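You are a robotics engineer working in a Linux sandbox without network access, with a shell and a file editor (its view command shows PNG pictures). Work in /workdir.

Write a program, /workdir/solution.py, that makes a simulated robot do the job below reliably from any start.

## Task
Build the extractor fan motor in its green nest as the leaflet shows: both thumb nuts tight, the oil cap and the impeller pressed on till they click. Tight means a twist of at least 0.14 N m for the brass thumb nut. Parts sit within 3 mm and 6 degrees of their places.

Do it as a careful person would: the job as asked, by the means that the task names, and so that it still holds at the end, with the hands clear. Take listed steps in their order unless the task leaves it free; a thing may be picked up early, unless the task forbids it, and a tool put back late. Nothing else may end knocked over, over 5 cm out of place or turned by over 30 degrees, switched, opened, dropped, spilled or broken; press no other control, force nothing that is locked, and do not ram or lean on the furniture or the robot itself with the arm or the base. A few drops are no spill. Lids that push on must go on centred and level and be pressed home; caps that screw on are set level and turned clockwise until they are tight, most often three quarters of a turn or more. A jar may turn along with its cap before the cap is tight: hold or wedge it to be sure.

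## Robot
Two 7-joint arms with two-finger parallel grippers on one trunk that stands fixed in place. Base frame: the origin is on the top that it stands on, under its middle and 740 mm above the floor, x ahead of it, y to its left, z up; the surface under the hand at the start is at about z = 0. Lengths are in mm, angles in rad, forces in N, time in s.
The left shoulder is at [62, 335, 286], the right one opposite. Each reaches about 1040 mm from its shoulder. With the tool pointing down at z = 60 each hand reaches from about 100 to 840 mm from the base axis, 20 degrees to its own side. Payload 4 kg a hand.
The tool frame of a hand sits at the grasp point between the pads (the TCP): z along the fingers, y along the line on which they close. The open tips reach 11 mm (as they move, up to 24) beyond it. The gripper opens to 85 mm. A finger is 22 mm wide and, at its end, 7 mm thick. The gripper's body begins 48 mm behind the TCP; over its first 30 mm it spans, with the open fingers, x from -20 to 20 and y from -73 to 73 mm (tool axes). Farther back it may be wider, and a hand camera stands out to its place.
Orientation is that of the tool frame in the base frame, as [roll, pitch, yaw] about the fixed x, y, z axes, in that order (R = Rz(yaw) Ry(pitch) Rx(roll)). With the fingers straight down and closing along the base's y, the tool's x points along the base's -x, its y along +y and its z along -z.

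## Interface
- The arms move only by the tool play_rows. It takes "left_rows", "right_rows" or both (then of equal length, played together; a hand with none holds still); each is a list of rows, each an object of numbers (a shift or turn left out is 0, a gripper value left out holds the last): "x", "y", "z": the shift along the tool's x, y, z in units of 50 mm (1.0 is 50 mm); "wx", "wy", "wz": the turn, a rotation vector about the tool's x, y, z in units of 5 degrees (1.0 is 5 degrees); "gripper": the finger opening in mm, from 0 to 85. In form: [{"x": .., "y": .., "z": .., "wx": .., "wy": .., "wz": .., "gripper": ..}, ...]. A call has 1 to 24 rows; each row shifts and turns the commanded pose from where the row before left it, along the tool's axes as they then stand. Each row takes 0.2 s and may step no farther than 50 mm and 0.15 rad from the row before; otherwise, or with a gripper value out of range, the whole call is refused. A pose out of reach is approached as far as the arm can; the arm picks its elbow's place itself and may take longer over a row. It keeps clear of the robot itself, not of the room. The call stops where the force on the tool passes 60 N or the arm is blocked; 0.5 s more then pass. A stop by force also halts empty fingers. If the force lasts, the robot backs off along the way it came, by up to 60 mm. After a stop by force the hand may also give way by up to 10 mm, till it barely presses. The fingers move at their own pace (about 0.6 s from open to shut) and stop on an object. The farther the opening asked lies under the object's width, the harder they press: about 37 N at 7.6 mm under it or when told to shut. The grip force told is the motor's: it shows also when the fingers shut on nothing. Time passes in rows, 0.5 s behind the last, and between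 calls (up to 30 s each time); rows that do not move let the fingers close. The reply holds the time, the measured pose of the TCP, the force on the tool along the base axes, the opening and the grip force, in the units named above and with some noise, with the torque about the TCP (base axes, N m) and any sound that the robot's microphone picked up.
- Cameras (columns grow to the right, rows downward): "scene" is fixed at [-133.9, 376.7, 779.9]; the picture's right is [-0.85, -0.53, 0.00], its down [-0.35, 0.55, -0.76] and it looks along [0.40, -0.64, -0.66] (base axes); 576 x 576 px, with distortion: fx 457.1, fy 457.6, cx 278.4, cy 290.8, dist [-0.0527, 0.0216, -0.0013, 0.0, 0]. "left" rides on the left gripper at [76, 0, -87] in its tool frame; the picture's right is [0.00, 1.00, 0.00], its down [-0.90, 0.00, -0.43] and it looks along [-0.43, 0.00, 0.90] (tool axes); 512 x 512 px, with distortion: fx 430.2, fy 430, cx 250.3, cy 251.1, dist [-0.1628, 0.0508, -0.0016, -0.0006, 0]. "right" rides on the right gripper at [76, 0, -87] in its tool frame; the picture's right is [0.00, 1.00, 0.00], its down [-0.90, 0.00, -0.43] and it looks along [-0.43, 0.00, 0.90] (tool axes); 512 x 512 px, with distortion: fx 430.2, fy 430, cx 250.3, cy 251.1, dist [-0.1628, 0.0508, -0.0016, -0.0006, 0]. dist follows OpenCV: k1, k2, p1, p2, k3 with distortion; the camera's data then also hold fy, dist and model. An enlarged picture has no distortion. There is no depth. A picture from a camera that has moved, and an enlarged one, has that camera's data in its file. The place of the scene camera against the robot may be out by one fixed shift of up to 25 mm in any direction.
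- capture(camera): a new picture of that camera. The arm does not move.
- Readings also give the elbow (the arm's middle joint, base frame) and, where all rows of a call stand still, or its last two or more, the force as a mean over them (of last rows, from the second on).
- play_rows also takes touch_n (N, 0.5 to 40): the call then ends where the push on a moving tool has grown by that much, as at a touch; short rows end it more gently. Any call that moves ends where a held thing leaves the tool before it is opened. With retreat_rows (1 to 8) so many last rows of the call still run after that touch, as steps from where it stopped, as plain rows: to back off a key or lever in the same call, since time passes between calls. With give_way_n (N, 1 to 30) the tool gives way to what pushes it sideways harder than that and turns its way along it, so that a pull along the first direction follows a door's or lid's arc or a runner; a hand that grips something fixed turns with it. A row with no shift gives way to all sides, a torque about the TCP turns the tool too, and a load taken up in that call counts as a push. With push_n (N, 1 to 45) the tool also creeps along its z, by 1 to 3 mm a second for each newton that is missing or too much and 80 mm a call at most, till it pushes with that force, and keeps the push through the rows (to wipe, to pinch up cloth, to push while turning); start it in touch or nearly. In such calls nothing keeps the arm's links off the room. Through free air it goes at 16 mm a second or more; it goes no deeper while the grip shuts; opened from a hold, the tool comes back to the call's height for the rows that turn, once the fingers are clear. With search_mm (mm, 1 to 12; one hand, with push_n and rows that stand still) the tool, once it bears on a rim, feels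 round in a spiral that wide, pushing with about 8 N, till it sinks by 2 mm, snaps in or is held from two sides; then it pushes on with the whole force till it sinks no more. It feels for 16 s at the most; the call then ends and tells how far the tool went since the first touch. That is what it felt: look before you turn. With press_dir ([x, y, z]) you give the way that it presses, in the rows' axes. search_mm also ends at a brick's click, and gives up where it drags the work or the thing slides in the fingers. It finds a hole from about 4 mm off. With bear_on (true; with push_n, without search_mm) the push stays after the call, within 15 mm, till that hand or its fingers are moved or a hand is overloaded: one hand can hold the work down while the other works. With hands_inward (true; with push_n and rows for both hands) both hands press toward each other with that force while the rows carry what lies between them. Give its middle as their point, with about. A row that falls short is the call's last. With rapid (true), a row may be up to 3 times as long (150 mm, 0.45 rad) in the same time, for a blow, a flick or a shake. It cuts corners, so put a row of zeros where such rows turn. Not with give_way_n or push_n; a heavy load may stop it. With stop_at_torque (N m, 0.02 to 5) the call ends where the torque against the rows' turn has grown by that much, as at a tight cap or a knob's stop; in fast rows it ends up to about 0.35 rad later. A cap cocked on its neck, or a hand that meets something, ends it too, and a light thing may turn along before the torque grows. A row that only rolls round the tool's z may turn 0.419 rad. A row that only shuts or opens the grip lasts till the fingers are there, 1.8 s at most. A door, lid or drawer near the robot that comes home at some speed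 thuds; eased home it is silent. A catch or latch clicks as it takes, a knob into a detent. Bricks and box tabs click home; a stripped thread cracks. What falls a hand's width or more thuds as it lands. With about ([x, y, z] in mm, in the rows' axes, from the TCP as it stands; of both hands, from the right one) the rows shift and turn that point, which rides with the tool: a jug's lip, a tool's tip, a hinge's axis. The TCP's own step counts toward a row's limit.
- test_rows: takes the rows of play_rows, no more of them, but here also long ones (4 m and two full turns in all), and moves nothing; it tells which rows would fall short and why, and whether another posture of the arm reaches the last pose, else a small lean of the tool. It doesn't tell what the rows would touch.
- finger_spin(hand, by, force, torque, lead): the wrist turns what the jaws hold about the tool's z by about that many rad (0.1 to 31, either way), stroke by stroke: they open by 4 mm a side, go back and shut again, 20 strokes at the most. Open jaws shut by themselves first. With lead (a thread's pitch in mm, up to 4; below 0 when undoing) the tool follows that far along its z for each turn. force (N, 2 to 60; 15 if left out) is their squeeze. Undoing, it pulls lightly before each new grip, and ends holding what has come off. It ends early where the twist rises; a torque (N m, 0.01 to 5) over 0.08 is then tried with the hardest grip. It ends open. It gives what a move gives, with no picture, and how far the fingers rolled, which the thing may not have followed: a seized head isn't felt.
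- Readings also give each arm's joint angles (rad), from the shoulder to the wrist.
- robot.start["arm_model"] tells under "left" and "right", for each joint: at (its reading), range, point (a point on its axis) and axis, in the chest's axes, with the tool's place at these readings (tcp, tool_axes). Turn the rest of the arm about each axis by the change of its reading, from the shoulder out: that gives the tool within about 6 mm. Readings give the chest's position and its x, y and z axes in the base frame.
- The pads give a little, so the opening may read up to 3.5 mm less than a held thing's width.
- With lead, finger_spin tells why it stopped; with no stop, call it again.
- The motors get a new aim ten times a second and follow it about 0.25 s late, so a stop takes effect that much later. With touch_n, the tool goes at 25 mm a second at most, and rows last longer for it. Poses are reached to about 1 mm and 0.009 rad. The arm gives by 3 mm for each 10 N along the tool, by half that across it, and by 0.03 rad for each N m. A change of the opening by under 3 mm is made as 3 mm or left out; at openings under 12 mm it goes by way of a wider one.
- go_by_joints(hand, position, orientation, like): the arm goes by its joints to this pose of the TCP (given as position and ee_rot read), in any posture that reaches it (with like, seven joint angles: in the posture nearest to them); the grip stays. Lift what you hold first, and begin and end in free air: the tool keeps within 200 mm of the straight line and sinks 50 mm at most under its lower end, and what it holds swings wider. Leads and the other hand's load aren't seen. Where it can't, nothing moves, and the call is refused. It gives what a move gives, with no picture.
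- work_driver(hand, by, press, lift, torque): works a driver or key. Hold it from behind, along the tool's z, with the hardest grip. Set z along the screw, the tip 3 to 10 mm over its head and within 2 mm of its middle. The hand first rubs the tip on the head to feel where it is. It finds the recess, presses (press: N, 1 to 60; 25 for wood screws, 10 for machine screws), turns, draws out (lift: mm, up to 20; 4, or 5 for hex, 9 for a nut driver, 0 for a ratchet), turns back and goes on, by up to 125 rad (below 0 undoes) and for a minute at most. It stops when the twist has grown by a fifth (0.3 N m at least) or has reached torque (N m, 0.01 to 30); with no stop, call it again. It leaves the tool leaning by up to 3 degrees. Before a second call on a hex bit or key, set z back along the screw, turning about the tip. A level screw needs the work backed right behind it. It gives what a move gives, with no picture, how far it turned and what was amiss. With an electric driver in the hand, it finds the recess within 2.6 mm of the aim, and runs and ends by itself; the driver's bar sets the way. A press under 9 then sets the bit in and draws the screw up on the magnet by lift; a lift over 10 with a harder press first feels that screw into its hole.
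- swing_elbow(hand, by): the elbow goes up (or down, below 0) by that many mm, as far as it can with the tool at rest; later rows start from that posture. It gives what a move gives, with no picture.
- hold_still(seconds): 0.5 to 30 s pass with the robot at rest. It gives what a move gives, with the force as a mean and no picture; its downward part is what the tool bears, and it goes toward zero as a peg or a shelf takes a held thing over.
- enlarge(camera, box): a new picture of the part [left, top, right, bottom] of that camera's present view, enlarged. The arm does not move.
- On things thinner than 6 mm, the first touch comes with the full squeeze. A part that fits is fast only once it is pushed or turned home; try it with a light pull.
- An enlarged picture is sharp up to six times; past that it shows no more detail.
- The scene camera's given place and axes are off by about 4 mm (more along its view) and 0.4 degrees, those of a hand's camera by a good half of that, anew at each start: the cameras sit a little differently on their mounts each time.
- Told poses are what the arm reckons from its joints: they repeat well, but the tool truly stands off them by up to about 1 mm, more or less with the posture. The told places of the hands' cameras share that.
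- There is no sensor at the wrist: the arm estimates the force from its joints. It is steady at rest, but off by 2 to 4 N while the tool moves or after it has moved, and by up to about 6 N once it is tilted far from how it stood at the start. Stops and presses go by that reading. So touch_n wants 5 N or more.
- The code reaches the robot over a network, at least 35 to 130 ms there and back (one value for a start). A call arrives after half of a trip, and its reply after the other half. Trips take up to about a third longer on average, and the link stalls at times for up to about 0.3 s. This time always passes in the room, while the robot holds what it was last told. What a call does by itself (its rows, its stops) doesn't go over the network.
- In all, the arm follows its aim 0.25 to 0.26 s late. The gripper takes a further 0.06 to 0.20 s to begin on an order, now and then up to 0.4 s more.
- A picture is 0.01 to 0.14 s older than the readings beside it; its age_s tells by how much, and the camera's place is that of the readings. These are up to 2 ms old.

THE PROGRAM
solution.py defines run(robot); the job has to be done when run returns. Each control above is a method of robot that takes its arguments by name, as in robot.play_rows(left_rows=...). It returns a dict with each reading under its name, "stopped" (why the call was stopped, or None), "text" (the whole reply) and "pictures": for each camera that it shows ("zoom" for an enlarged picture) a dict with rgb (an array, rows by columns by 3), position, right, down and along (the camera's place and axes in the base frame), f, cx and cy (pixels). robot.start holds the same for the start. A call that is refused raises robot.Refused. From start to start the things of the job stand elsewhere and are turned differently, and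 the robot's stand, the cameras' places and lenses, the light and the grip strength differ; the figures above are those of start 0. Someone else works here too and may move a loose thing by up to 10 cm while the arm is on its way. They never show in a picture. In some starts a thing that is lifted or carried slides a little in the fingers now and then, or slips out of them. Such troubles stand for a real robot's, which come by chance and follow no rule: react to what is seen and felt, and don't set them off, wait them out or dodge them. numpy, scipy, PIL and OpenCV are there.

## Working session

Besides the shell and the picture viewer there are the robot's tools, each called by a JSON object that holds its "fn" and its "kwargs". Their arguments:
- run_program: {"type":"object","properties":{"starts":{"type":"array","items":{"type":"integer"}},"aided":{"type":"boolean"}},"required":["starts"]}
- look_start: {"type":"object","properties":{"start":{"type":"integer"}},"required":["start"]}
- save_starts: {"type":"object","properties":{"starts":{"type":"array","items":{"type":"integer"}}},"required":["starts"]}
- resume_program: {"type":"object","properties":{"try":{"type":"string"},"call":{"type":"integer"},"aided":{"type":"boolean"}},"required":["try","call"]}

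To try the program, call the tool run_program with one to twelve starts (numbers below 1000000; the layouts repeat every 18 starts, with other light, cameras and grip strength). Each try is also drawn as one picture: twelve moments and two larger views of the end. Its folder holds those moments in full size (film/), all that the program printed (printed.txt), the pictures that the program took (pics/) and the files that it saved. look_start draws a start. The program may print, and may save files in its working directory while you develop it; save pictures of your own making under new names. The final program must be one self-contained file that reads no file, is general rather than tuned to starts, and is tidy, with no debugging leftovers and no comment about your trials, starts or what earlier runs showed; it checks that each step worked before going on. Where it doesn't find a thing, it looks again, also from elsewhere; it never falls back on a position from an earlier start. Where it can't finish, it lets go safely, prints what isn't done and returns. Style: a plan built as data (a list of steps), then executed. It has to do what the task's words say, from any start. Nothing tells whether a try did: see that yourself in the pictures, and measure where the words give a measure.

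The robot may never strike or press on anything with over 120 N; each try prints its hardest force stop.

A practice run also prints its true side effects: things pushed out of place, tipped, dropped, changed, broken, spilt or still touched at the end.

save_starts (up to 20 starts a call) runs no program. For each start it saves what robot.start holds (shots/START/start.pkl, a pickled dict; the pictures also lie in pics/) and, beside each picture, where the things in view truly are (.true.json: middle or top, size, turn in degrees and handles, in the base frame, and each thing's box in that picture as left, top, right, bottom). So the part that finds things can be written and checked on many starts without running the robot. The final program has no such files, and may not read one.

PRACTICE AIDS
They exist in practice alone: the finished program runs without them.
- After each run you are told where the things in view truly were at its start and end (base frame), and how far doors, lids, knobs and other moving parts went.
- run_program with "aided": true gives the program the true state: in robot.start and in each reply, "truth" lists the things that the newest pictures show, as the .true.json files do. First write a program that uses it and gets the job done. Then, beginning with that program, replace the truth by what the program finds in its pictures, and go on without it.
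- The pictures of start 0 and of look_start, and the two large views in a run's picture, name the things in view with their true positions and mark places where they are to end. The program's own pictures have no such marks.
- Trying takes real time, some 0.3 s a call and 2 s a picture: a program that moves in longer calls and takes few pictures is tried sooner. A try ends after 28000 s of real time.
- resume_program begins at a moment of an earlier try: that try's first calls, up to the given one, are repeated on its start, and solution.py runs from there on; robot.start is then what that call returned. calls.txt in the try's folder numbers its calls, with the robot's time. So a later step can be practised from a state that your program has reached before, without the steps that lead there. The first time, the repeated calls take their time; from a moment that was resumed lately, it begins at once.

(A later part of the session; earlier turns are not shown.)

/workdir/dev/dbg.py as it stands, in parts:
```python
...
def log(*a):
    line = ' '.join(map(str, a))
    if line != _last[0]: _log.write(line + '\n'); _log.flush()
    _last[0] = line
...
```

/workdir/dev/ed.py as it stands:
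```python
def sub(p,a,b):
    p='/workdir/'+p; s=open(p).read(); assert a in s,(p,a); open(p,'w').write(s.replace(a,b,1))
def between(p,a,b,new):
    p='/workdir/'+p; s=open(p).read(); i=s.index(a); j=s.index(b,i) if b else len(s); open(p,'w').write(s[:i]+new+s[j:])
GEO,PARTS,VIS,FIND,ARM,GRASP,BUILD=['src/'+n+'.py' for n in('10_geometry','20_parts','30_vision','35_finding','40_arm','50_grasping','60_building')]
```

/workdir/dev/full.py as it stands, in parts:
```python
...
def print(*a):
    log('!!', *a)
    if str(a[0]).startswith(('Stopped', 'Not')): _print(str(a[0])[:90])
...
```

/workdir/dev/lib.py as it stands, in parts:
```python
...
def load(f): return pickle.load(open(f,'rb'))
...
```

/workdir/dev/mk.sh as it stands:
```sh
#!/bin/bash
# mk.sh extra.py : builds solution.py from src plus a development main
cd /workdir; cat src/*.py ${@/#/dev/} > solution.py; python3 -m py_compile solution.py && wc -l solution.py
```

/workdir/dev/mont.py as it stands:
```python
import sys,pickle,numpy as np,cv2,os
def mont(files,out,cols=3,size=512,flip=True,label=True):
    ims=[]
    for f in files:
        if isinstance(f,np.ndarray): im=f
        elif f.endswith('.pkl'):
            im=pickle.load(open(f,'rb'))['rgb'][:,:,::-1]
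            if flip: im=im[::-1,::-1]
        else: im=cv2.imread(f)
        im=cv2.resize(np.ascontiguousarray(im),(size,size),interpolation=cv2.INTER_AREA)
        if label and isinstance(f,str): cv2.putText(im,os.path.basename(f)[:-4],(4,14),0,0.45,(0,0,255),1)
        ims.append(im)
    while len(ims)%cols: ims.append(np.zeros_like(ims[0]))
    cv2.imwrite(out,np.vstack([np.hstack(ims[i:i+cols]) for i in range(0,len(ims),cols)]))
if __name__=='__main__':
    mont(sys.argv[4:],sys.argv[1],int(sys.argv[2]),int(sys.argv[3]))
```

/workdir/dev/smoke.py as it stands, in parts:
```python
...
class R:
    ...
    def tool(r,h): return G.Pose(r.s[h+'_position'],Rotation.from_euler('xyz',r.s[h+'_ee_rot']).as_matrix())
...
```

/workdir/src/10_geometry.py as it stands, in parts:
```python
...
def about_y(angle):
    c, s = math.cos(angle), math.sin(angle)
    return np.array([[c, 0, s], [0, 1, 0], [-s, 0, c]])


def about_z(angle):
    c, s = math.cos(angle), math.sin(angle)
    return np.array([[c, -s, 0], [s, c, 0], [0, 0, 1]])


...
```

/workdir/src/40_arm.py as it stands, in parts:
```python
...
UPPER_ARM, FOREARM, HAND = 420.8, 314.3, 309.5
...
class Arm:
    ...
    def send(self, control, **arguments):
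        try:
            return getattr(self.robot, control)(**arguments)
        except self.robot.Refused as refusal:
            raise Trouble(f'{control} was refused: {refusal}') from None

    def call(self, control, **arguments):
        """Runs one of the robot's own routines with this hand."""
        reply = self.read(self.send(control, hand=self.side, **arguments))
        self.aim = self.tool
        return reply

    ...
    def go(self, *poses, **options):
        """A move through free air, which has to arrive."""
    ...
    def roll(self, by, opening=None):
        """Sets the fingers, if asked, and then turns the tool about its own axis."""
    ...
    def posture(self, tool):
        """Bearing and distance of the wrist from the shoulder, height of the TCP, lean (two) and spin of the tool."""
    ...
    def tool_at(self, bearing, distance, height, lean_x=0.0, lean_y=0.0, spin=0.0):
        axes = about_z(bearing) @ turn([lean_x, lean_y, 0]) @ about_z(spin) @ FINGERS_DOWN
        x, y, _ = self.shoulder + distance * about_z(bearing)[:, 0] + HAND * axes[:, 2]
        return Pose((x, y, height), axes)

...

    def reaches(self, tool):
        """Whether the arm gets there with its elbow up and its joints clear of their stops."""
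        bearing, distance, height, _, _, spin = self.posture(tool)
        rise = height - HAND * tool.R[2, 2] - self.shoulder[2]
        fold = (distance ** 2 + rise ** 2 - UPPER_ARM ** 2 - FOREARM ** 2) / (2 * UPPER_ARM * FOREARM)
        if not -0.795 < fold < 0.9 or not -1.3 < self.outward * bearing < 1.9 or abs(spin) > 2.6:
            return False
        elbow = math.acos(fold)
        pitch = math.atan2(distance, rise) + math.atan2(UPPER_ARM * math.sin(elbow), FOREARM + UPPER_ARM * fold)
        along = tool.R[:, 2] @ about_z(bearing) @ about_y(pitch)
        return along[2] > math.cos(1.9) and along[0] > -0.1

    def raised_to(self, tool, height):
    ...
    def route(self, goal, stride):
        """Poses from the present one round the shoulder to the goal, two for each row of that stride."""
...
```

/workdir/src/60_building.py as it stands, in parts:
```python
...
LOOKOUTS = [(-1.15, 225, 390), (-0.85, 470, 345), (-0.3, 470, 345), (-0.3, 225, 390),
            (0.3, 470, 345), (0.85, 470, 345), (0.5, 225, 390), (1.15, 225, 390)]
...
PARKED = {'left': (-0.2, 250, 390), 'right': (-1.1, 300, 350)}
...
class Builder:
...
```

```bash
cd /workdir && cat > dev/x.py <<'E'
from lib import *
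for s in sorted(int(os.path.basename(d)) for d in glob.glob('/workdir/shots/*')):
    st=load(f'/workdir/shots/{s}/start.pkl')
    print(f'{s:3d} L{s%18:2d}', *[f"{h[0]} {np.array(st[h+'_position']).round().astype(int)} yaw {st[h+'_ee_rot'][2]:.1f} q {np.array(st[h+'_joint angles']).round(1)} el {np.array(st[h+'_elbow']).round().astype(int)} |" for h in ('left','right')])
E
cd dev; python3 x.py | tr -s ' '
```

```text
 0 L 0 l [543 30 352] yaw 3.1 q [ 0.4 0.7 -0.3 0.8 0.2 1.7 2.5] el [298 223 616] | r [ 459 -516 349] yaw 3.1 q [ 0.1 0.4 0.8 1.4 -0.3 1.5 -2.4] el [ 215 -318 677] |
 1 L 1 l [541 -51 286] yaw -3.1 q [ 0.7 0.8 0. 0.7 -0. 1.6 2.5] el [297 147 582] | r [ 401 -482 322] yaw -3.1 q [ 0.2 0.2 0.8 1.7 -0.1 1.4 -2.6] el [ 141 -319 699] |
 2 L 2 l [542 -42 348] yaw -3.1 q [ 0.6 0.8 -0.3 0.5 0.2 1.8 2.4] el [318 162 572] | r [ 460 -564 273] yaw -3.1 q [-0.2 0.4 0.5 1.5 -0.2 1.3 -2.4] el [ 230 -369 669] |
 3 L 3 l [452 -78 352] yaw 3.1 q [ 0.9 0.6 0.1 0.8 -0.1 1.7 2.4] el [231 142 621] | r [ 467 -590 252] yaw -3.1 q [-0.3 0.5 0.4 1.5 -0.2 1.3 -2.4] el [ 244 -391 659] |
 4 L 4 l [375 -31 261] yaw -3.1 q [ 0.6 0.5 -0.3 1.4 0.2 1.3 2.2] el [214 223 663] | r [ 416 -442 309] yaw -3.1 q [ 0.7 0.4 1.5 1.7 -0.4 1.4 -2.3] el [ 199 -221 668] |
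 5 L 5 l [376 -22 260] yaw -3.1 q [ 0.8 0.4 -0.1 1.5 0.1 1.3 2.3] el [192 213 668] | r [ 172 -662 341] yaw -3.1 q [-0.6 0.1 0.8 1.7 -0.1 1.4 -1.8] el [ 96 -361 704] |
 6 L 6 l [460 -6 358] yaw -3.1 q [ 0.4 0.6 -0.6 1. 0.3 1.6 2.3] el [268 242 641] | r [ 415 -628 305] yaw -3.1 q [-0.5 0.4 0.3 1.4 -0.1 1.4 -2.4] el [ 193 -414 676] |
 7 L 7 l [454 -74 358] yaw 3.1 q [ 0.8 0.6 0.1 0.8 -0. 1.7 2.4] el [236 149 622] | r [ 360 -492 344] yaw -3.1 q [-0. 0.1 0.5 1.7 -0. 1.4 -2.6] el [ 91 -337 705] |
 8 L 8 l [543 6 338] yaw -3.1 q [ 0.6 0.7 -0.1 0.7 0. 1.7 2.5] el [292 190 608] | r [ 567 -426 249] yaw 3.1 q [ 0.4 0.7 1.1 1.4 -0.7 1.5 -2.4] el [ 325 -228 596] |
 9 L 9 l [452 -86 276] yaw -3.1 q [ 0.9 0.7 0.2 1. -0.1 1.5 2.4] el [228 133 617] | r [ 452 -516 334] yaw 3.1 q [ 0. 0.3 0.7 1.4 -0.2 1.4 -2.5] el [ 199 -333 683] |
 10 L10 l [454 -73 359] yaw -3.1 q [ 0.9 0.6 0.3 0.8 -0.2 1.7 2.4] el [220 132 621] | r [ 388 -493 300] yaw 3.1 q [ 0.1 0.2 0.7 1.7 -0.1 1.3 -2.5] el [ 136 -328 700] |
 11 L11 l [375 -32 335] yaw -3.1 q [ 0.9 0.4 0.1 1.3 -0. 1.5 2.3] el [167 202 672] | r [ 428 -458 275] yaw -3.1 q [ 0.4 0.3 1. 1.7 -0.3 1.3 -2.5] el [ 189 -280 683] |
 12 L12 l [539 -68 332] yaw 3.1 q [ 0.6 0.9 -0.3 0.4 0.2 1.8 2.4] el [322 143 557] | r [ 433 -526 276] yaw 3.1 q [ 0. 0.3 0.7 1.6 -0.2 1.3 -2.4] el [ 202 -336 682] |
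 13 L13 l [376 -13 254] yaw 3.1 q [ 0.8 0.4 0. 1.5 -0. 1.2 2.3] el [177 206 670] | r [ 416 -478 337] yaw 3.1 q [ 0.3 0.2 0.9 1.6 -0.2 1.4 -2.5] el [ 158 -305 694] |
 14 L14 l [375 -36 357] yaw -3.1 q [ 0.9 0.4 0. 1.2 -0. 1.6 2.3] el [173 205 671] | r [ 477 -494 323] yaw -3.1 q [ 0.2 0.4 0.9 1.4 -0.3 1.5 -2.5] el [ 229 -305 670] |
 15 L15 l [375 -36 350] yaw 3.1 q [0.9 0.4 0. 1.2 0. 1.5 2.3] el [174 206 671] | r [ 396 -486 287] yaw 3.1 q [ 0.2 0.2 0.7 1.7 -0.1 1.2 -2.5] el [ 147 -324 698] |
 16 L16 l [452 -85 263] yaw -3.1 q [ 0.9 0.7 0.2 1.1 -0.1 1.4 2.4] el [226 129 616] | r [ 434 -453 259] yaw -3.1 q [ 0.4 0.3 1. 1.8 -0.3 1.2 -2.5] el [ 198 -277 680] |
 17 L17 l [372 -58 346] yaw -3.1 q [0.9 0.4 0. 1.1 0. 1.5 2.2] el [179 191 665] | r [ 457 -517 312] yaw -3.1 q [ 0. 0.4 0.7 1.5 -0.2 1.4 -2.5] el [ 211 -330 679] |
100 L10 l [543 -29 309] yaw -3.1 q [ 0.6 0.8 -0.2 0.7 0.1 1.7 2.5] el [305 175 591] | r [ 169 -662 346] yaw 3.1 q [-0.6 0.1 0.8 1.7 -0.1 1.4 -1.8] el [ 95 -361 704] |
118 L10 l [543 -4 284] yaw 3.1 q [ 0.5 0.7 -0.3 0.9 0.2 1.5 2.4] el [308 205 602] | r [ 170 -662 354] yaw 3.1 q [-0.6 0.1 0.8 1.6 -0.1 1.4 -1.8] el [ 94 -360 704] |
136 L10 l [539 -65 303] yaw -3.1 q [ 0.7 0.8 0.1 0.6 -0.1 1.7 2.5] el [299 133 571] | r [ 169 -663 332] yaw -3.1 q [-0.8 0.1 0.5 1.7 -0. 1.4 -1.8] el [ 86 -366 704] |
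141 L15 l [373 -53 259] yaw -3.1 q [ 0.7 0.5 -0.3 1.4 0.2 1.3 2.1] el [219 207 655] | r [ 390 -441 330] yaw 3.1 q [ 0.9 0.3 1.6 1.7 -0.3 1.4 -2.4] el [ 165 -225 680] |
154 L10 l [542 -35 302] yaw -3.1 q [ 0.6 0.8 -0.2 0.7 0.1 1.6 2.4] el [308 174 588] | r [ 171 -663 305] yaw -3.1 q [-0.7 0.1 0.6 1.8 -0.1 1.3 -1.8] el [ 94 -370 703] |
172 L10 l [376 -18 271] yaw 3.1 q [ 0.6 0.4 -0.3 1.4 0.1 1.3 2.2] el [208 233 668] | r [ 168 -662 346] yaw -3.1 q [-1. 0.1 0.3 1.6 -0. 1.4 -1.8] el [ 77 -366 705] |
190 L10 l [541 -47 313] yaw 3.1 q [ 0.7 0.8 0.1 0.6 -0. 1.7 2.5] el [296 145 581] | r [ 412 -514 323] yaw -3.1 q [-0. 0.2 0.6 1.6 -0.1 1.4 -2.5] el [ 158 -338 695] |
208 L10 l [539 -76 303] yaw 3.1 q [ 0.7 0.8 0.1 0.6 -0.1 1.7 2.5] el [301 125 563] | r [ 407 -620 278] yaw 3.1 q [-0.6 0.4 0.2 1.5 -0.1 1.3 -2.4] el [ 186 -416 678] |
226 L10 l [376 -2 260] yaw -3.1 q [ 0.7 0.4 -0.1 1.5 0.1 1.2 2.3] el [187 226 673] | r [ 409 -627 270] yaw 3.1 q [-0.6 0.4 0.2 1.5 -0.1 1.3 -2.4] el [ 189 -423 675] |
244 L10 l [451 -90 310] yaw -3.1 q [ 0.9 0.7 0.2 0.9 -0.1 1.6 2.4] el [227 131 617] | r [ 374 -558 248] yaw 3.1 q [-0.3 0.3 0.4 1.8 -0.1 1.1 -2.4] el [ 160 -370 692] |
262 L10 l [539 -67 319] yaw 3.1 q [ 0.7 0.8 0.1 0.5 -0.1 1.8 2.5] el [302 130 566] | r [ 208 -782 274] yaw -3.1 q [-1. 0.4 0.3 1.4 -0.1 1.3 -1.8] el [ 146 -485 667] |
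280 L10 l [376 -11 276] yaw 3.1 q [ 0.7 0.4 -0.1 1.5 0.1 1.3 2.3] el [185 223 673] | r [ 212 -780 292] yaw 3.1 q [-0.8 0.5 0.7 1.4 -0.3 1.4 -1.6] el [ 182 -473 662] |
298 L10 l [452 -87 258] yaw 3.1 q [ 0.9 0.7 0.2 1.1 -0.1 1.4 2.4] el [229 130 615] | r [ 208 -782 296] yaw 3.1 q [-1. 0.4 0.5 1.4 -0.2 1.4 -1.7] el [ 156 -477 668] |
316 L10 l [375 -31 260] yaw -3.1 q [ 0.6 0.5 -0.3 1.4 0.2 1.3 2.2] el [214 223 662] | r [ 414 -551 353] yaw -3.1 q [-0.2 0.3 0.5 1.4 -0.1 1.5 -2.4] el [ 170 -354 691] |
334 L10 l [460 0 358] yaw -3.1 q [ 0.8 0.5 0.1 1. -0.1 1.6 2.5] el [212 193 654] | r [ 170 -663 351] yaw -3.1 q [-0.9 0.1 0.3 1.6 -0. 1.4 -1.8] el [ 78 -365 705] |
352 L10 l [452 -83 351] yaw -3.1 q [ 0.9 0.7 0.1 0.8 -0.1 1.7 2.4] el [233 139 618] | r [ 169 -662 356] yaw -3.1 q [-1. 0.1 0.3 1.6 -0. 1.4 -1.8] el [ 77 -365 705] |
370 L10 l [536 -90 263] yaw -3.1 q [ 0.6 0.9 -0.3 0.6 0.2 1.6 2.3] el [324 141 554] | r [ 396 -562 291] yaw -3.1 q [-0.3 0.3 0.4 1.6 -0.1 1.3 -2.4] el [ 167 -368 691] |
388 L10 l [372 -47 343] yaw -3.1 q [ 0.9 0.4 -0. 1.2 0. 1.5 2.3] el [178 199 668] | r [ 355 -541 357] yaw 3.1 q [-0.3 0.1 0.4 1.6 -0. 1.5 -2.5] el [ 107 -350 704] |
406 L10 l [376 -16 355] yaw 3.1 q [ 0.6 0.4 -0.4 1.2 0.1 1.5 2.2] el [197 243 674] | r [ 397 -482 347] yaw 3.1 q [ 0. 0.1 0.6 1.6 -0.1 1.4 -2.6] el [ 124 -333 702] |
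424 L10 l [536 -85 273] yaw -3.1 q [ 0.6 0.9 -0.5 0.6 0.4 1.7 2.3] el [340 158 549] | r [ 394 -488 350] yaw 3.1 q [ 0.1 0.1 0.6 1.6 -0.1 1.4 -2.6] el [ 124 -333 702] |
```

```bash
cd /workdir && cat runs/037_start141/calls.txt | awk '{printf "%s:%s:%s ", $1,$2,$4}'; echo; for d in runs/034* runs/037*; do echo -n "${d##*start}:$(grep -c swing $d/calls.txt) "; done; ls runs/037_start141/pics | head -4; python3 - <<'E'
import json,glob
for f in sorted(glob.glob('/workdir/runs/037_start141/pics/*.json'))[::2]:
    d=json.load(open(f))
    if 'position' in d: print(f[-18:], [round(x) for x in d['position']])
E
```

```text
1:5.4:play_rows 2:6.4:play_rows 3:6.5:enlarge 4:6.5:enlarge 5:7.0:enlarge 6:7.1:enlarge 7:11.8:play_rows 8:12.6:swing_elbow 9:12.7:enlarge 10:12.8:enlarge 11:15.4:play_rows 12:16.6:swing_elbow 13:16.7:enlarge 14:16.8:enlarge 15:19.1:play_rows 16:20.4:swing_elbow 17:20.4:enlarge 18:20.5:enlarge 19:22.9:play_rows 20:24.6:swing_elbow 21:24.6:enlarge 22:24.7:enlarge 23:27.5:play_rows 24:28.6:swing_elbow 25:28.7:enlarge 26:28.7:enlarge 27:30.4:play_rows 28:35.4:play_rows 29:37.8:swing_elbow 
100:8 101:14 102:12 103:14 104:12 105:19 106:14 107:8 112:15 113:14 115:13 117:10 108:12 109:11 110:16 111:13 114:38 116:7 123:47 125:11 131:12 136:0 141:6 142:8 000_left.json
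000_left.png
000_right.json
000_right.png
pics/000_left.json [298, -55, 346]
ics/000_scene.json [77, -59, 1010]
pics/005_zoom.json [314, -441, 417]
pics/007_zoom.json [380, 264, 476]
pics/012_zoom.json [182, -604, 477]
pics/016_zoom.json [419, -741, 432]
pics/021_zoom.json [580, -492, 432]
pics/026_zoom.json [347, -418, 476]
pics/030_zoom.json [580, -169, 432]
```

View /workdir/runs/037_start141/film.png

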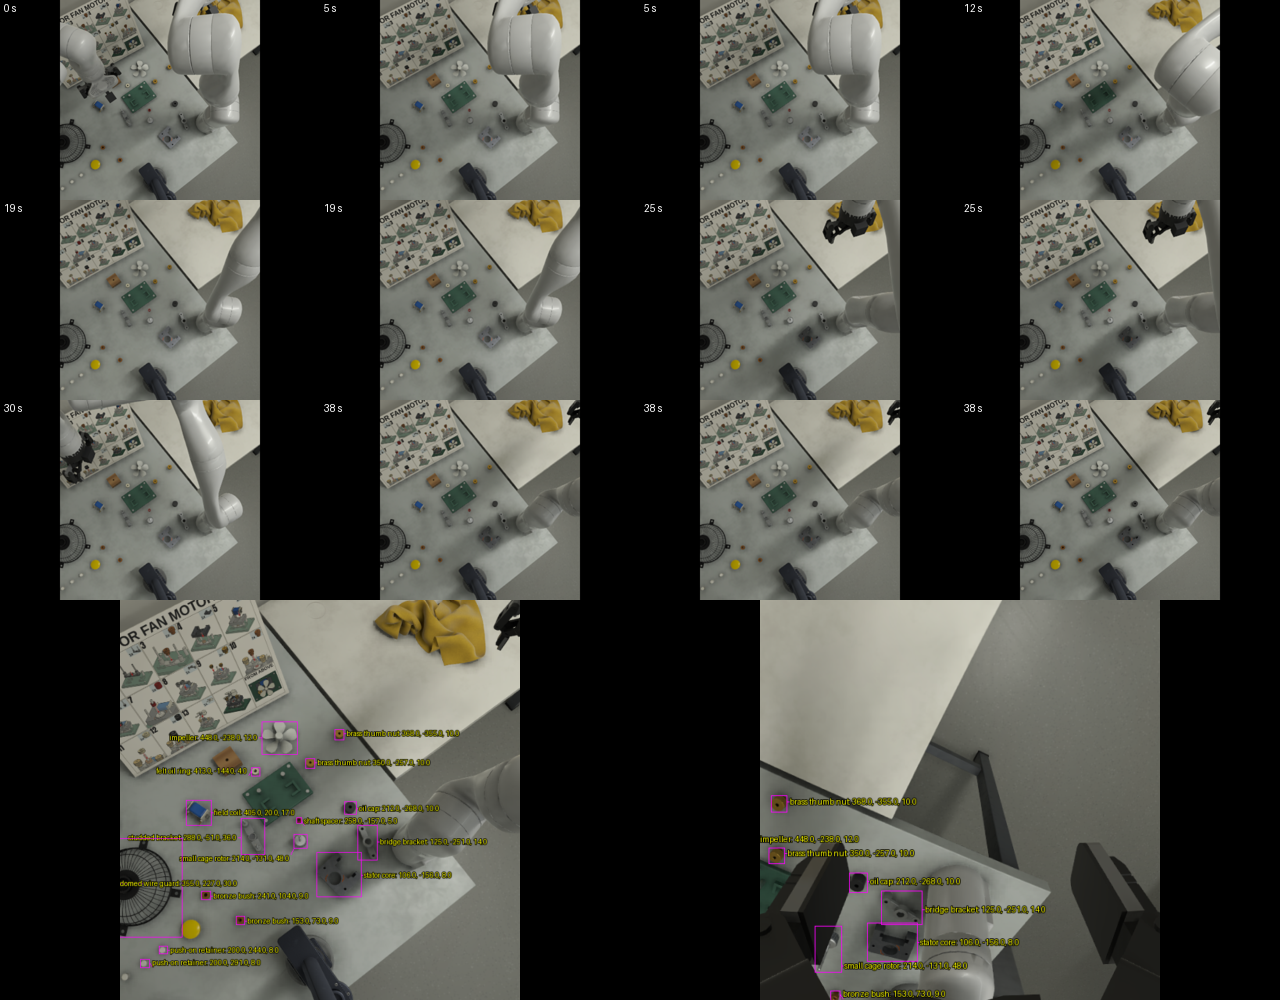

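```bash
cd /workdir && grep -h ' left lean' runs/*_start{10,28,46,100}/log.txt | cut -c1-90 | head; cat > dev/x.py <<'E'
from ed import *
sub(ARM,"""    def reaches(self, tool):
        \"\"\"Whether the arm gets there with its elbow up and its joints clear of their stops.\"\"\"
        bearing, distance, height, _, _, spin = self.posture(tool)
        rise = height - HAND * tool.R[2, 2] - self.shoulder[2]
        fold = (distance ** 2 + rise ** 2 - UPPER_ARM ** 2 - FOREARM ** 2) / (2 * UPPER_ARM * FOREARM)
        if not -0.795 < fold < 0.9 or not -1.3 < self.outward * bearing < 1.9 or abs(spin) > 2.6:
            return False
        elbow = math.acos(fold)
        pitch = math.atan2(distance, rise) + math.atan2(UPPER_ARM * math.sin(elbow), FOREARM + UPPER_ARM * fold)
        along = tool.R[:, 2] @ about_z(bearing) @ about_y(pitch)
        return along[2] > math.cos(1.9) and along[0] > -0.1
""","""    def angles(self, tool):
        \"\"\"With the elbow up: the arm's bearing, the elbow's bend, the forearm's pitch and the tool's spin.\"\"\"
        bearing, distance, height, _, _, spin = self.posture(tool)
        rise = height - HAND * tool.R[2, 2] - self.shoulder[2]
        fold = (distance ** 2 + rise ** 2 - UPPER_ARM ** 2 - FOREARM ** 2) / (2 * UPPER_ARM * FOREARM)
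        bend = math.acos(min(1.0, max(-1.0, fold)))
        pitch = math.atan2(distance, rise) + math.atan2(UPPER_ARM * math.sin(bend), FOREARM + UPPER_ARM * fold)
        return bearing, bend, pitch, spin

    def reaches(self, tool):
        \"\"\"Whether the arm gets there with its elbow up and its joints clear of their stops.\"\"\"
        bearing, bend, pitch, spin = self.angles(tool)
        if not (0.45 < bend < 2.49 and -1.3 < self.outward * bearing < 1.9 and abs(spin) < 2.6):
            return False
        along = tool.R[:, 2] @ about_z(bearing) @ about_y(pitch)
        return along[2] > math.cos(1.9) and along[0] > -0.1

    def swing_to(self, tool):
        \"\"\"Goes by the joints to a pose high over the table, so that the elbow keeps up and in line.\"\"\"
        bearing, bend, pitch, spin = self.angles(tool)
        like = [-self.outward * bearing, pitch - bend, 0, bend, 0, math.pi - pitch, -self.outward * spin]
        self.call('go_by_joints', position=tool.p.tolist(), like=[float(angle) for angle in like],
                  orientation=Rotation.from_matrix(tool.R).as_euler('xyz').tolist())
""")
E
cd dev; python3 x.py; cat > e11.py <<'E'

def run(robot):
    b = Builder(robot); R, L = b.arms
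    log([ (np.round(r,2).tolist()) for r in robot.start['arm_model']['right']['range']])
    def show(what, arm):
        r = arm.send('hold_still', seconds=0.5)
        log(what, arm.side, round(r['t'], 1), round(time.time() - _t0), np.array(r[arm.side + '_joint angles']), np.array(r[arm.side + '_elbow']).round(), arm.tool.p.round())
    show('start', L); L.roll(-1.2); show('roll', L); L.roll(1.2); show('back', L)
    L.swing_to(L.tool_at(*PARKED['left'])); show('joints', L)
    show('start', R)
    for lookout in LOOKOUTS:
        R.swing_to(R.tool_at(*lookout)); show('joints', R)
    for lookout in LOOKOUTS[::-1][1:4]:
        R.go(*R.route(R.tool_at(*lookout), 48)[::2]); show('rows', R)
    for spin in (1.5, -1.5, 0):
        R.go(*R.route(R.tool_at(0.3, 400, 300, 0, 0, spin), 48)[::2]); show(f'rows spin {spin}', R)
    R.swing_to(R.tool); show('same', R)
E
./mk.sh dbg.py e11.py
```

```text
2193 solution.pygrep: runs/*_start10/log.txt: No such file or directory
```

{"fn": "run_program", "kwargs": {"starts": [136,141], "aided": true}}

```text
start 136: the program ran to its end; ended at 74 s after 38 calls; force stops 0; side effects: none; picture: runs/039_start136/film.png
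truly, at the start (base frame, mm): studded bracket middle [206.0, -378.0, 36.0], turned -143.0 degrees; bronze bush middle [259.0, -567.0, 9.0], turned -14.0 degrees; stator core middle [438.0, -591.0, 8.0], turned 159.0 degrees; field coil middle [416.0, -360.0, 17.0], turned 121.0 degrees; small cage rotor middle [323.0, -365.0, 48.0], turned 5.0 degrees; shaft spacer middle [246.0, -618.0, 5.0], turned 117.0 degrees; bridge bracket middle [45.0, -639.0, 14.0], turned 118.0 degrees; bronze bush middle [210.0, -293.0, 9.0], turned -36.0 degrees; felt oil ring middle [97.0, -547.0, 4.0], turned -23.0 degrees; brass thumb nut middle [511.0, -716.0, 10.0], turned -89.0 degrees; brass thumb nut middle [210.0, -536.0, 10.0], turned 109.0 degrees; oil cap middle [222.0, -714.0, 10.0], turned 141.0 degrees; impeller middle [419.0, -710.0, 12.0], turned -105.0 degrees; small fan motor middle [511.0, -80.0, 60.0], turned -90.0 degrees; cabin fan leaflet middle [679.0, 55.0, 133.0], turned -90.0 degrees; motor shell middle [511.0, 35.0, 20.0], turned -90.0 degrees
truly, at the end (base frame, mm): studded bracket middle [206.0, -378.0, 36.0], turned -143.0 degrees; bronze bush middle [259.0, -567.0, 9.0], turned -14.0 degrees; stator core middle [438.0, -591.0, 8.0], turned 159.0 degrees; field coil middle [416.0, -360.0, 17.0], turned 121.0 degrees; small cage rotor middle [323.0, -365.0, 48.0], turned 5.0 degrees; shaft spacer middle [246.0, -618.0, 5.0], turned 117.0 degrees; bridge bracket middle [45.0, -639.0, 14.0], turned 118.0 degrees; bronze bush middle [210.0, -293.0, 9.0], turned -36.0 degrees; felt oil ring middle [97.0, -547.0, 4.0], turned -23.0 degrees; brass thumb nut middle [511.0, -716.0, 10.0], turned -89.0 degrees; brass thumb nut middle [210.0, -536.0, 10.0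], turned 109.0 degrees; oil cap middle [222.0, -714.0, 10.0], turned 141.0 degrees; impeller middle [419.0, -710.0, 12.0], turned -105.0 degrees; domed wire guard middle [355.0, -173.0, 30.0], turned -90.0 degrees; chrome trim ring middle [515.0, -190.0, 5.0], turned -90.0 degrees; small fan motor middle [511.0, -80.0, 60.0], turned -90.0 degrees

start 141: the program ran to its end; ended at 77 s after 38 calls; force stops 0; side effects: none; picture: runs/039_start141/film.png
truly, at the start (base frame, mm): studded bracket middle [288.0, -51.0, 36.0], turned -7.0 degrees; bronze bush middle [153.0, 73.0, 9.0], turned 53.0 degrees; stator core middle [106.0, -156.0, 8.0], turned -172.0 degrees; field coil middle [405.0, 20.0, 17.0], turned 21.0 degrees; small cage rotor middle [214.0, -131.0, 48.0], turned 0.0 degrees; shaft spacer middle [258.0, -157.0, 5.0], turned 64.0 degrees; bridge bracket middle [125.0, -251.0, 14.0], turned -15.0 degrees; bronze bush middle [241.0, 104.0, 9.0], turned -82.0 degrees; felt oil ring middle [413.0, -144.0, 4.0], turned 159.0 degrees; brass thumb nut middle [350.0, -257.0, 10.0], turned -142.0 degrees; brass thumb nut middle [368.0, -355.0, 10.0], turned 176.0 degrees; oil cap middle [212.0, -268.0, 10.0], turned -87.0 degrees; impeller middle [448.0, -238.0, 12.0], turned -37.0 degrees; rotor block middle [470.0, -105.0, 10.0], turned -90.0 degrees; extractor motor leaflet middle [645.0, -125.0, 133.0], turned -95.0 degrees; domed wire guard middle [355.0, 227.0, 30.0], turned -90.0 degrees
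truly, at the end (base frame, mm): studded bracket middle [288.0, -51.0, 36.0], turned -7.0 degrees; bronze bush middle [153.0, 73.0, 9.0], turned 53.0 degrees; stator core middle [106.0, -156.0, 8.0], turned -172.0 degrees; field coil middle [405.0, 20.0, 17.0], turned 21.0 degrees; small cage rotor middle [214.0, -131.0, 48.0], turned 0.0 degrees; shaft spacer middle [258.0, -157.0, 5.0], turned 64.0 degrees; bridge bracket middle [125.0, -251.0, 14.0], turned -15.0 degrees; bronze bush middle [241.0, 104.0, 9.0], turned -82.0 degrees; felt oil ring middle [413.0, -144.0, 4.0], turned 159.0 degrees; brass thumb nut middle [350.0, -257.0, 10.0], turned -142.0 degrees; brass thumb nut middle [368.0, -355.0, 10.0], turned 176.0 degrees; oil cap middle [212.0, -268.0, 10.0], turned -87.0 degrees; impeller middle [448.0, -238.0, 12.0], turned -37.0 degrees; extractor motor leaflet middle [645.0, -125.0, 133.0], turned -95.0 degrees; rotor block middle [470.0, -105.0, 10.0], turned -90.0 degrees; domed wire guard middle [355.0, 227.0, 30.0], turned -90.0 degrees
```

```bash
cd /workdir && cat runs/038_start136/log.txt | tr -s ' '; head -9 runs/038_start141/log.txt | tail -5 | tr -s ' '
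```

```text
cat: runs/038_start136/log.txt: No such file or directory
head: cannot open 'runs/038_start141/log.txt' for reading: No such file or directory
```

```bash
cd /workdir; cat runs/039_start136/log.txt | head -80; echo ------; cat runs/039_start141/log.txt | head -80; cat dev/e11.py
```

```text
[[-3.05, 3.05], [-2.2, 2.2], [-3.05, 3.05], [0.03, 2.53], [-3.05, 3.05], [-2.04, 2.04], [-3.05, 3.05]]
start left 1.1 0 [ 0.71  0.83  0.07  0.61 -0.05  1.71  2.47] [299. 133. 571.] [539. -65. 303.]
roll left 3.9 2 [ 0.79  0.83  0.36  0.62 -0.27  1.72  1.36] [284. 112. 568.] [539. -65. 302.]
back left 6.6 3 [ 0.56  0.87 -0.5   0.59  0.38  1.73  2.31] [334. 167. 560.] [540. -65. 303.]
joints left 15.1 8 [ 0.16 -0.15 -0.03  1.73  0.    1.57  0.01] [ -1. 346. 702.] [305. 280. 390.]
start right 16.1 9 [-0.81  0.1   0.51  1.69 -0.05  1.37 -1.82] [  86. -366.  704.] [ 169. -663.  332.]
joints right 23.2 12 [-1.07 -0.22  0.06  1.78  0.01  1.58 -0.02] [  12. -253.  697.] [ 152. -535.  390.]
joints right 26.8 14 [-0.87  0.38 -0.03  1.26  0.01  1.5  -0.01] [ 157. -453.  676.] [ 371. -683.  344.]
joints right 30.0 15 [-0.3   0.38  0.    1.26  0.    1.5  -0.  ] [ 208. -382.  676.] [ 509. -469.  345.]
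joints right 33.4 17 [-0.31 -0.21 -0.    1.77  0.    1.58  0.  ] [ -26. -308.  697.] [ 275. -396.  390.]
joints right 36.9 19 [ 0.29  0.38 -0.01  1.26  0.    1.5  -0.  ] [ 212. -291.  676.] [ 509. -191.  345.]
joints right 40.2 21 [0.86 0.38 0.01 1.26 0.   1.5  0.  ] [ 167. -215.  676.] [370.  23. 345.]
joints right 43.6 23 [ 0.51 -0.21  0.01  1.78  0.01  1.58  0.  ] [ -15. -378.  697.] [ 257. -222.  390.]
joints right 47.0 25 [ 1.1  -0.21 -0.03  1.78 -0.01  1.58  0.02] [  24. -412.  697.] [ 152. -125.  390.]
rows right 50.1 27 [ 0.82 -0.23  0.24  1.78  0.05  1.58 -0.09] [  -0. -403.  696.] [ 257. -222.  390.]
rows right 53.6 29 [ 0.96  0.38  0.19  1.26 -0.07  1.51  0.07] [ 154. -203.  676.] [371.  23. 345.]
rows right 56.9 30 [ 0.53  0.38  0.37  1.27 -0.14  1.5   0.13] [ 200. -254.  675.] [ 509. -191.  346.]
rows spin 1.5 right 61.2 34 [ 0.39  0.23  0.11  1.61 -0.03  1.29  1.53] [ 152. -298.  695.] [ 442. -211.  300.]
rows spin -1.5 right 67.4 37 [ 0.74  0.25  0.56  1.63 -0.13  1.31 -1.35] [ 143. -263.  693.] [ 442. -211.  300.]
rows spin 0 right 71.2 39 [ 0.56  0.24  0.34  1.62 -0.08  1.3   0.08] [ 148. -281.  694.] [ 442. -211.  300.]
same right 74.0 41 [ 0.32  0.23  0.02  1.61 -0.    1.3   0.  ] [ 154. -305.  695.] [ 442. -211.  301.]
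------
[[-3.05, 3.05], [-2.2, 2.2], [-3.05, 3.05], [0.03, 2.53], [-3.05, 3.05], [-2.04, 2.04], [-3.05, 3.05]]
start left 1.1 1 [ 0.69  0.5  -0.32  1.37  0.16  1.29  2.13] [219. 207. 655.] [373. -53. 259.]
roll left 3.7 2 [ 1.26  0.52  0.62  1.4  -0.31  1.32  1.31] [132. 129. 648.] [373. -54. 259.]
back left 6.1 4 [ 0.68  0.5  -0.33  1.38  0.17  1.29  2.11] [220. 207. 655.] [374. -54. 259.]
joints left 14.2 10 [ 0.18 -0.15 -0.01  1.73  0.    1.56  0.  ] [ -2. 347. 702.] [305. 280. 390.]
start right 15.2 11 [ 0.87  0.34  1.61  1.71 -0.35  1.45 -2.36] [ 165. -225.  680.] [ 390. -441.  330.]
joints right 23.8 15 [-1.09 -0.22  0.05  1.78  0.01  1.58 -0.02] [  13. -252.  697.] [ 152. -535.  390.]
joints right 27.9 18 [-0.85  0.38  0.01  1.26 -0.01  1.5   0.01] [ 159. -450.  677.] [ 369. -682.  346.]
joints right 31.8 21 [-0.3   0.38  0.    1.26 -0.    1.5   0.01] [ 207. -382.  677.] [ 509. -469.  344.]
joints right 35.9 23 [-0.31 -0.21 -0.    1.78 -0.    1.58  0.01] [ -26. -308.  697.] [ 276. -396.  390.]
joints right 40.0 25 [ 0.28  0.38 -0.02  1.26  0.01  1.5  -0.01] [ 211. -292.  677.] [ 509. -192.  345.]
joints right 43.3 28 [ 0.86  0.38  0.02  1.26 -0.01  1.5   0.01] [ 166. -215.  677.] [370.  22. 345.]
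joints right 47.4 30 [ 0.52 -0.21  0.02  1.77  0.    1.58  0.  ] [ -15. -378.  697.] [ 257. -222.  390.]
joints right 50.8 32 [ 1.09 -0.21 -0.03  1.78 -0.01  1.58  0.02] [  24. -412.  697.] [ 152. -125.  390.]
rows right 53.9 35 [ 0.82 -0.23  0.23  1.78  0.05  1.58 -0.09] [   0. -402.  696.] [ 258. -222.  390.]
rows right 57.3 36 [ 0.96  0.38  0.18  1.26 -0.07  1.51  0.06] [ 155. -204.  676.] [371.  23. 345.]
rows right 60.5 38 [ 0.55  0.39  0.4   1.27 -0.15  1.51  0.13] [ 202. -250.  674.] [ 509. -192.  345.]
rows spin 1.5 right 64.8 40 [ 0.37  0.23  0.1   1.61 -0.02  1.29  1.53] [ 153. -299.  695.] [ 443. -212.  300.]
rows spin -1.5 right 70.8 44 [ 0.76  0.25  0.6   1.63 -0.15  1.3  -1.33] [ 142. -261.  693.] [ 442. -212.  300.]
rows spin 0 right 74.7 46 [ 0.56  0.24  0.33  1.62 -0.07  1.3   0.08] [ 149. -281.  694.] [ 442. -212.  299.]
same right 77.4 48 [ 0.32  0.24  0.03  1.61 -0.    1.3   0.01] [ 156. -304.  695.] [ 442. -212.  300.]

def run(robot):
    b = Builder(robot); R, L = b.arms
    log([ (np.round(r,2).tolist()) for r in robot.start['arm_model']['right']['range']])
    def show(what, arm):
        r = arm.send('hold_still', seconds=0.5)
        log(what, arm.side, round(r['t'], 1), round(time.time() - _t0), np.array(r[arm.side + '_joint angles']), np.array(r[arm.side + '_elbow']).round(), arm.tool.p.round())
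    show('start', L); L.roll(-1.2); show('roll', L); L.roll(1.2); show('back', L)
    L.swing_to(L.tool_at(*PARKED['left'])); show('joints', L)
    show('start', R)
    for lookout in LOOKOUTS:
        R.swing_to(R.tool_at(*lookout)); show('joints', R)
    for lookout in LOOKOUTS[::-1][1:4]:
        R.go(*R.route(R.tool_at(*lookout), 48)[::2]); show('rows', R)
    for spin in (1.5, -1.5, 0):
        R.go(*R.route(R.tool_at(0.3, 400, 300, 0, 0, spin), 48)[::2]); show(f'rows spin {spin}', R)
    R.swing_to(R.tool); show('same', R)
```

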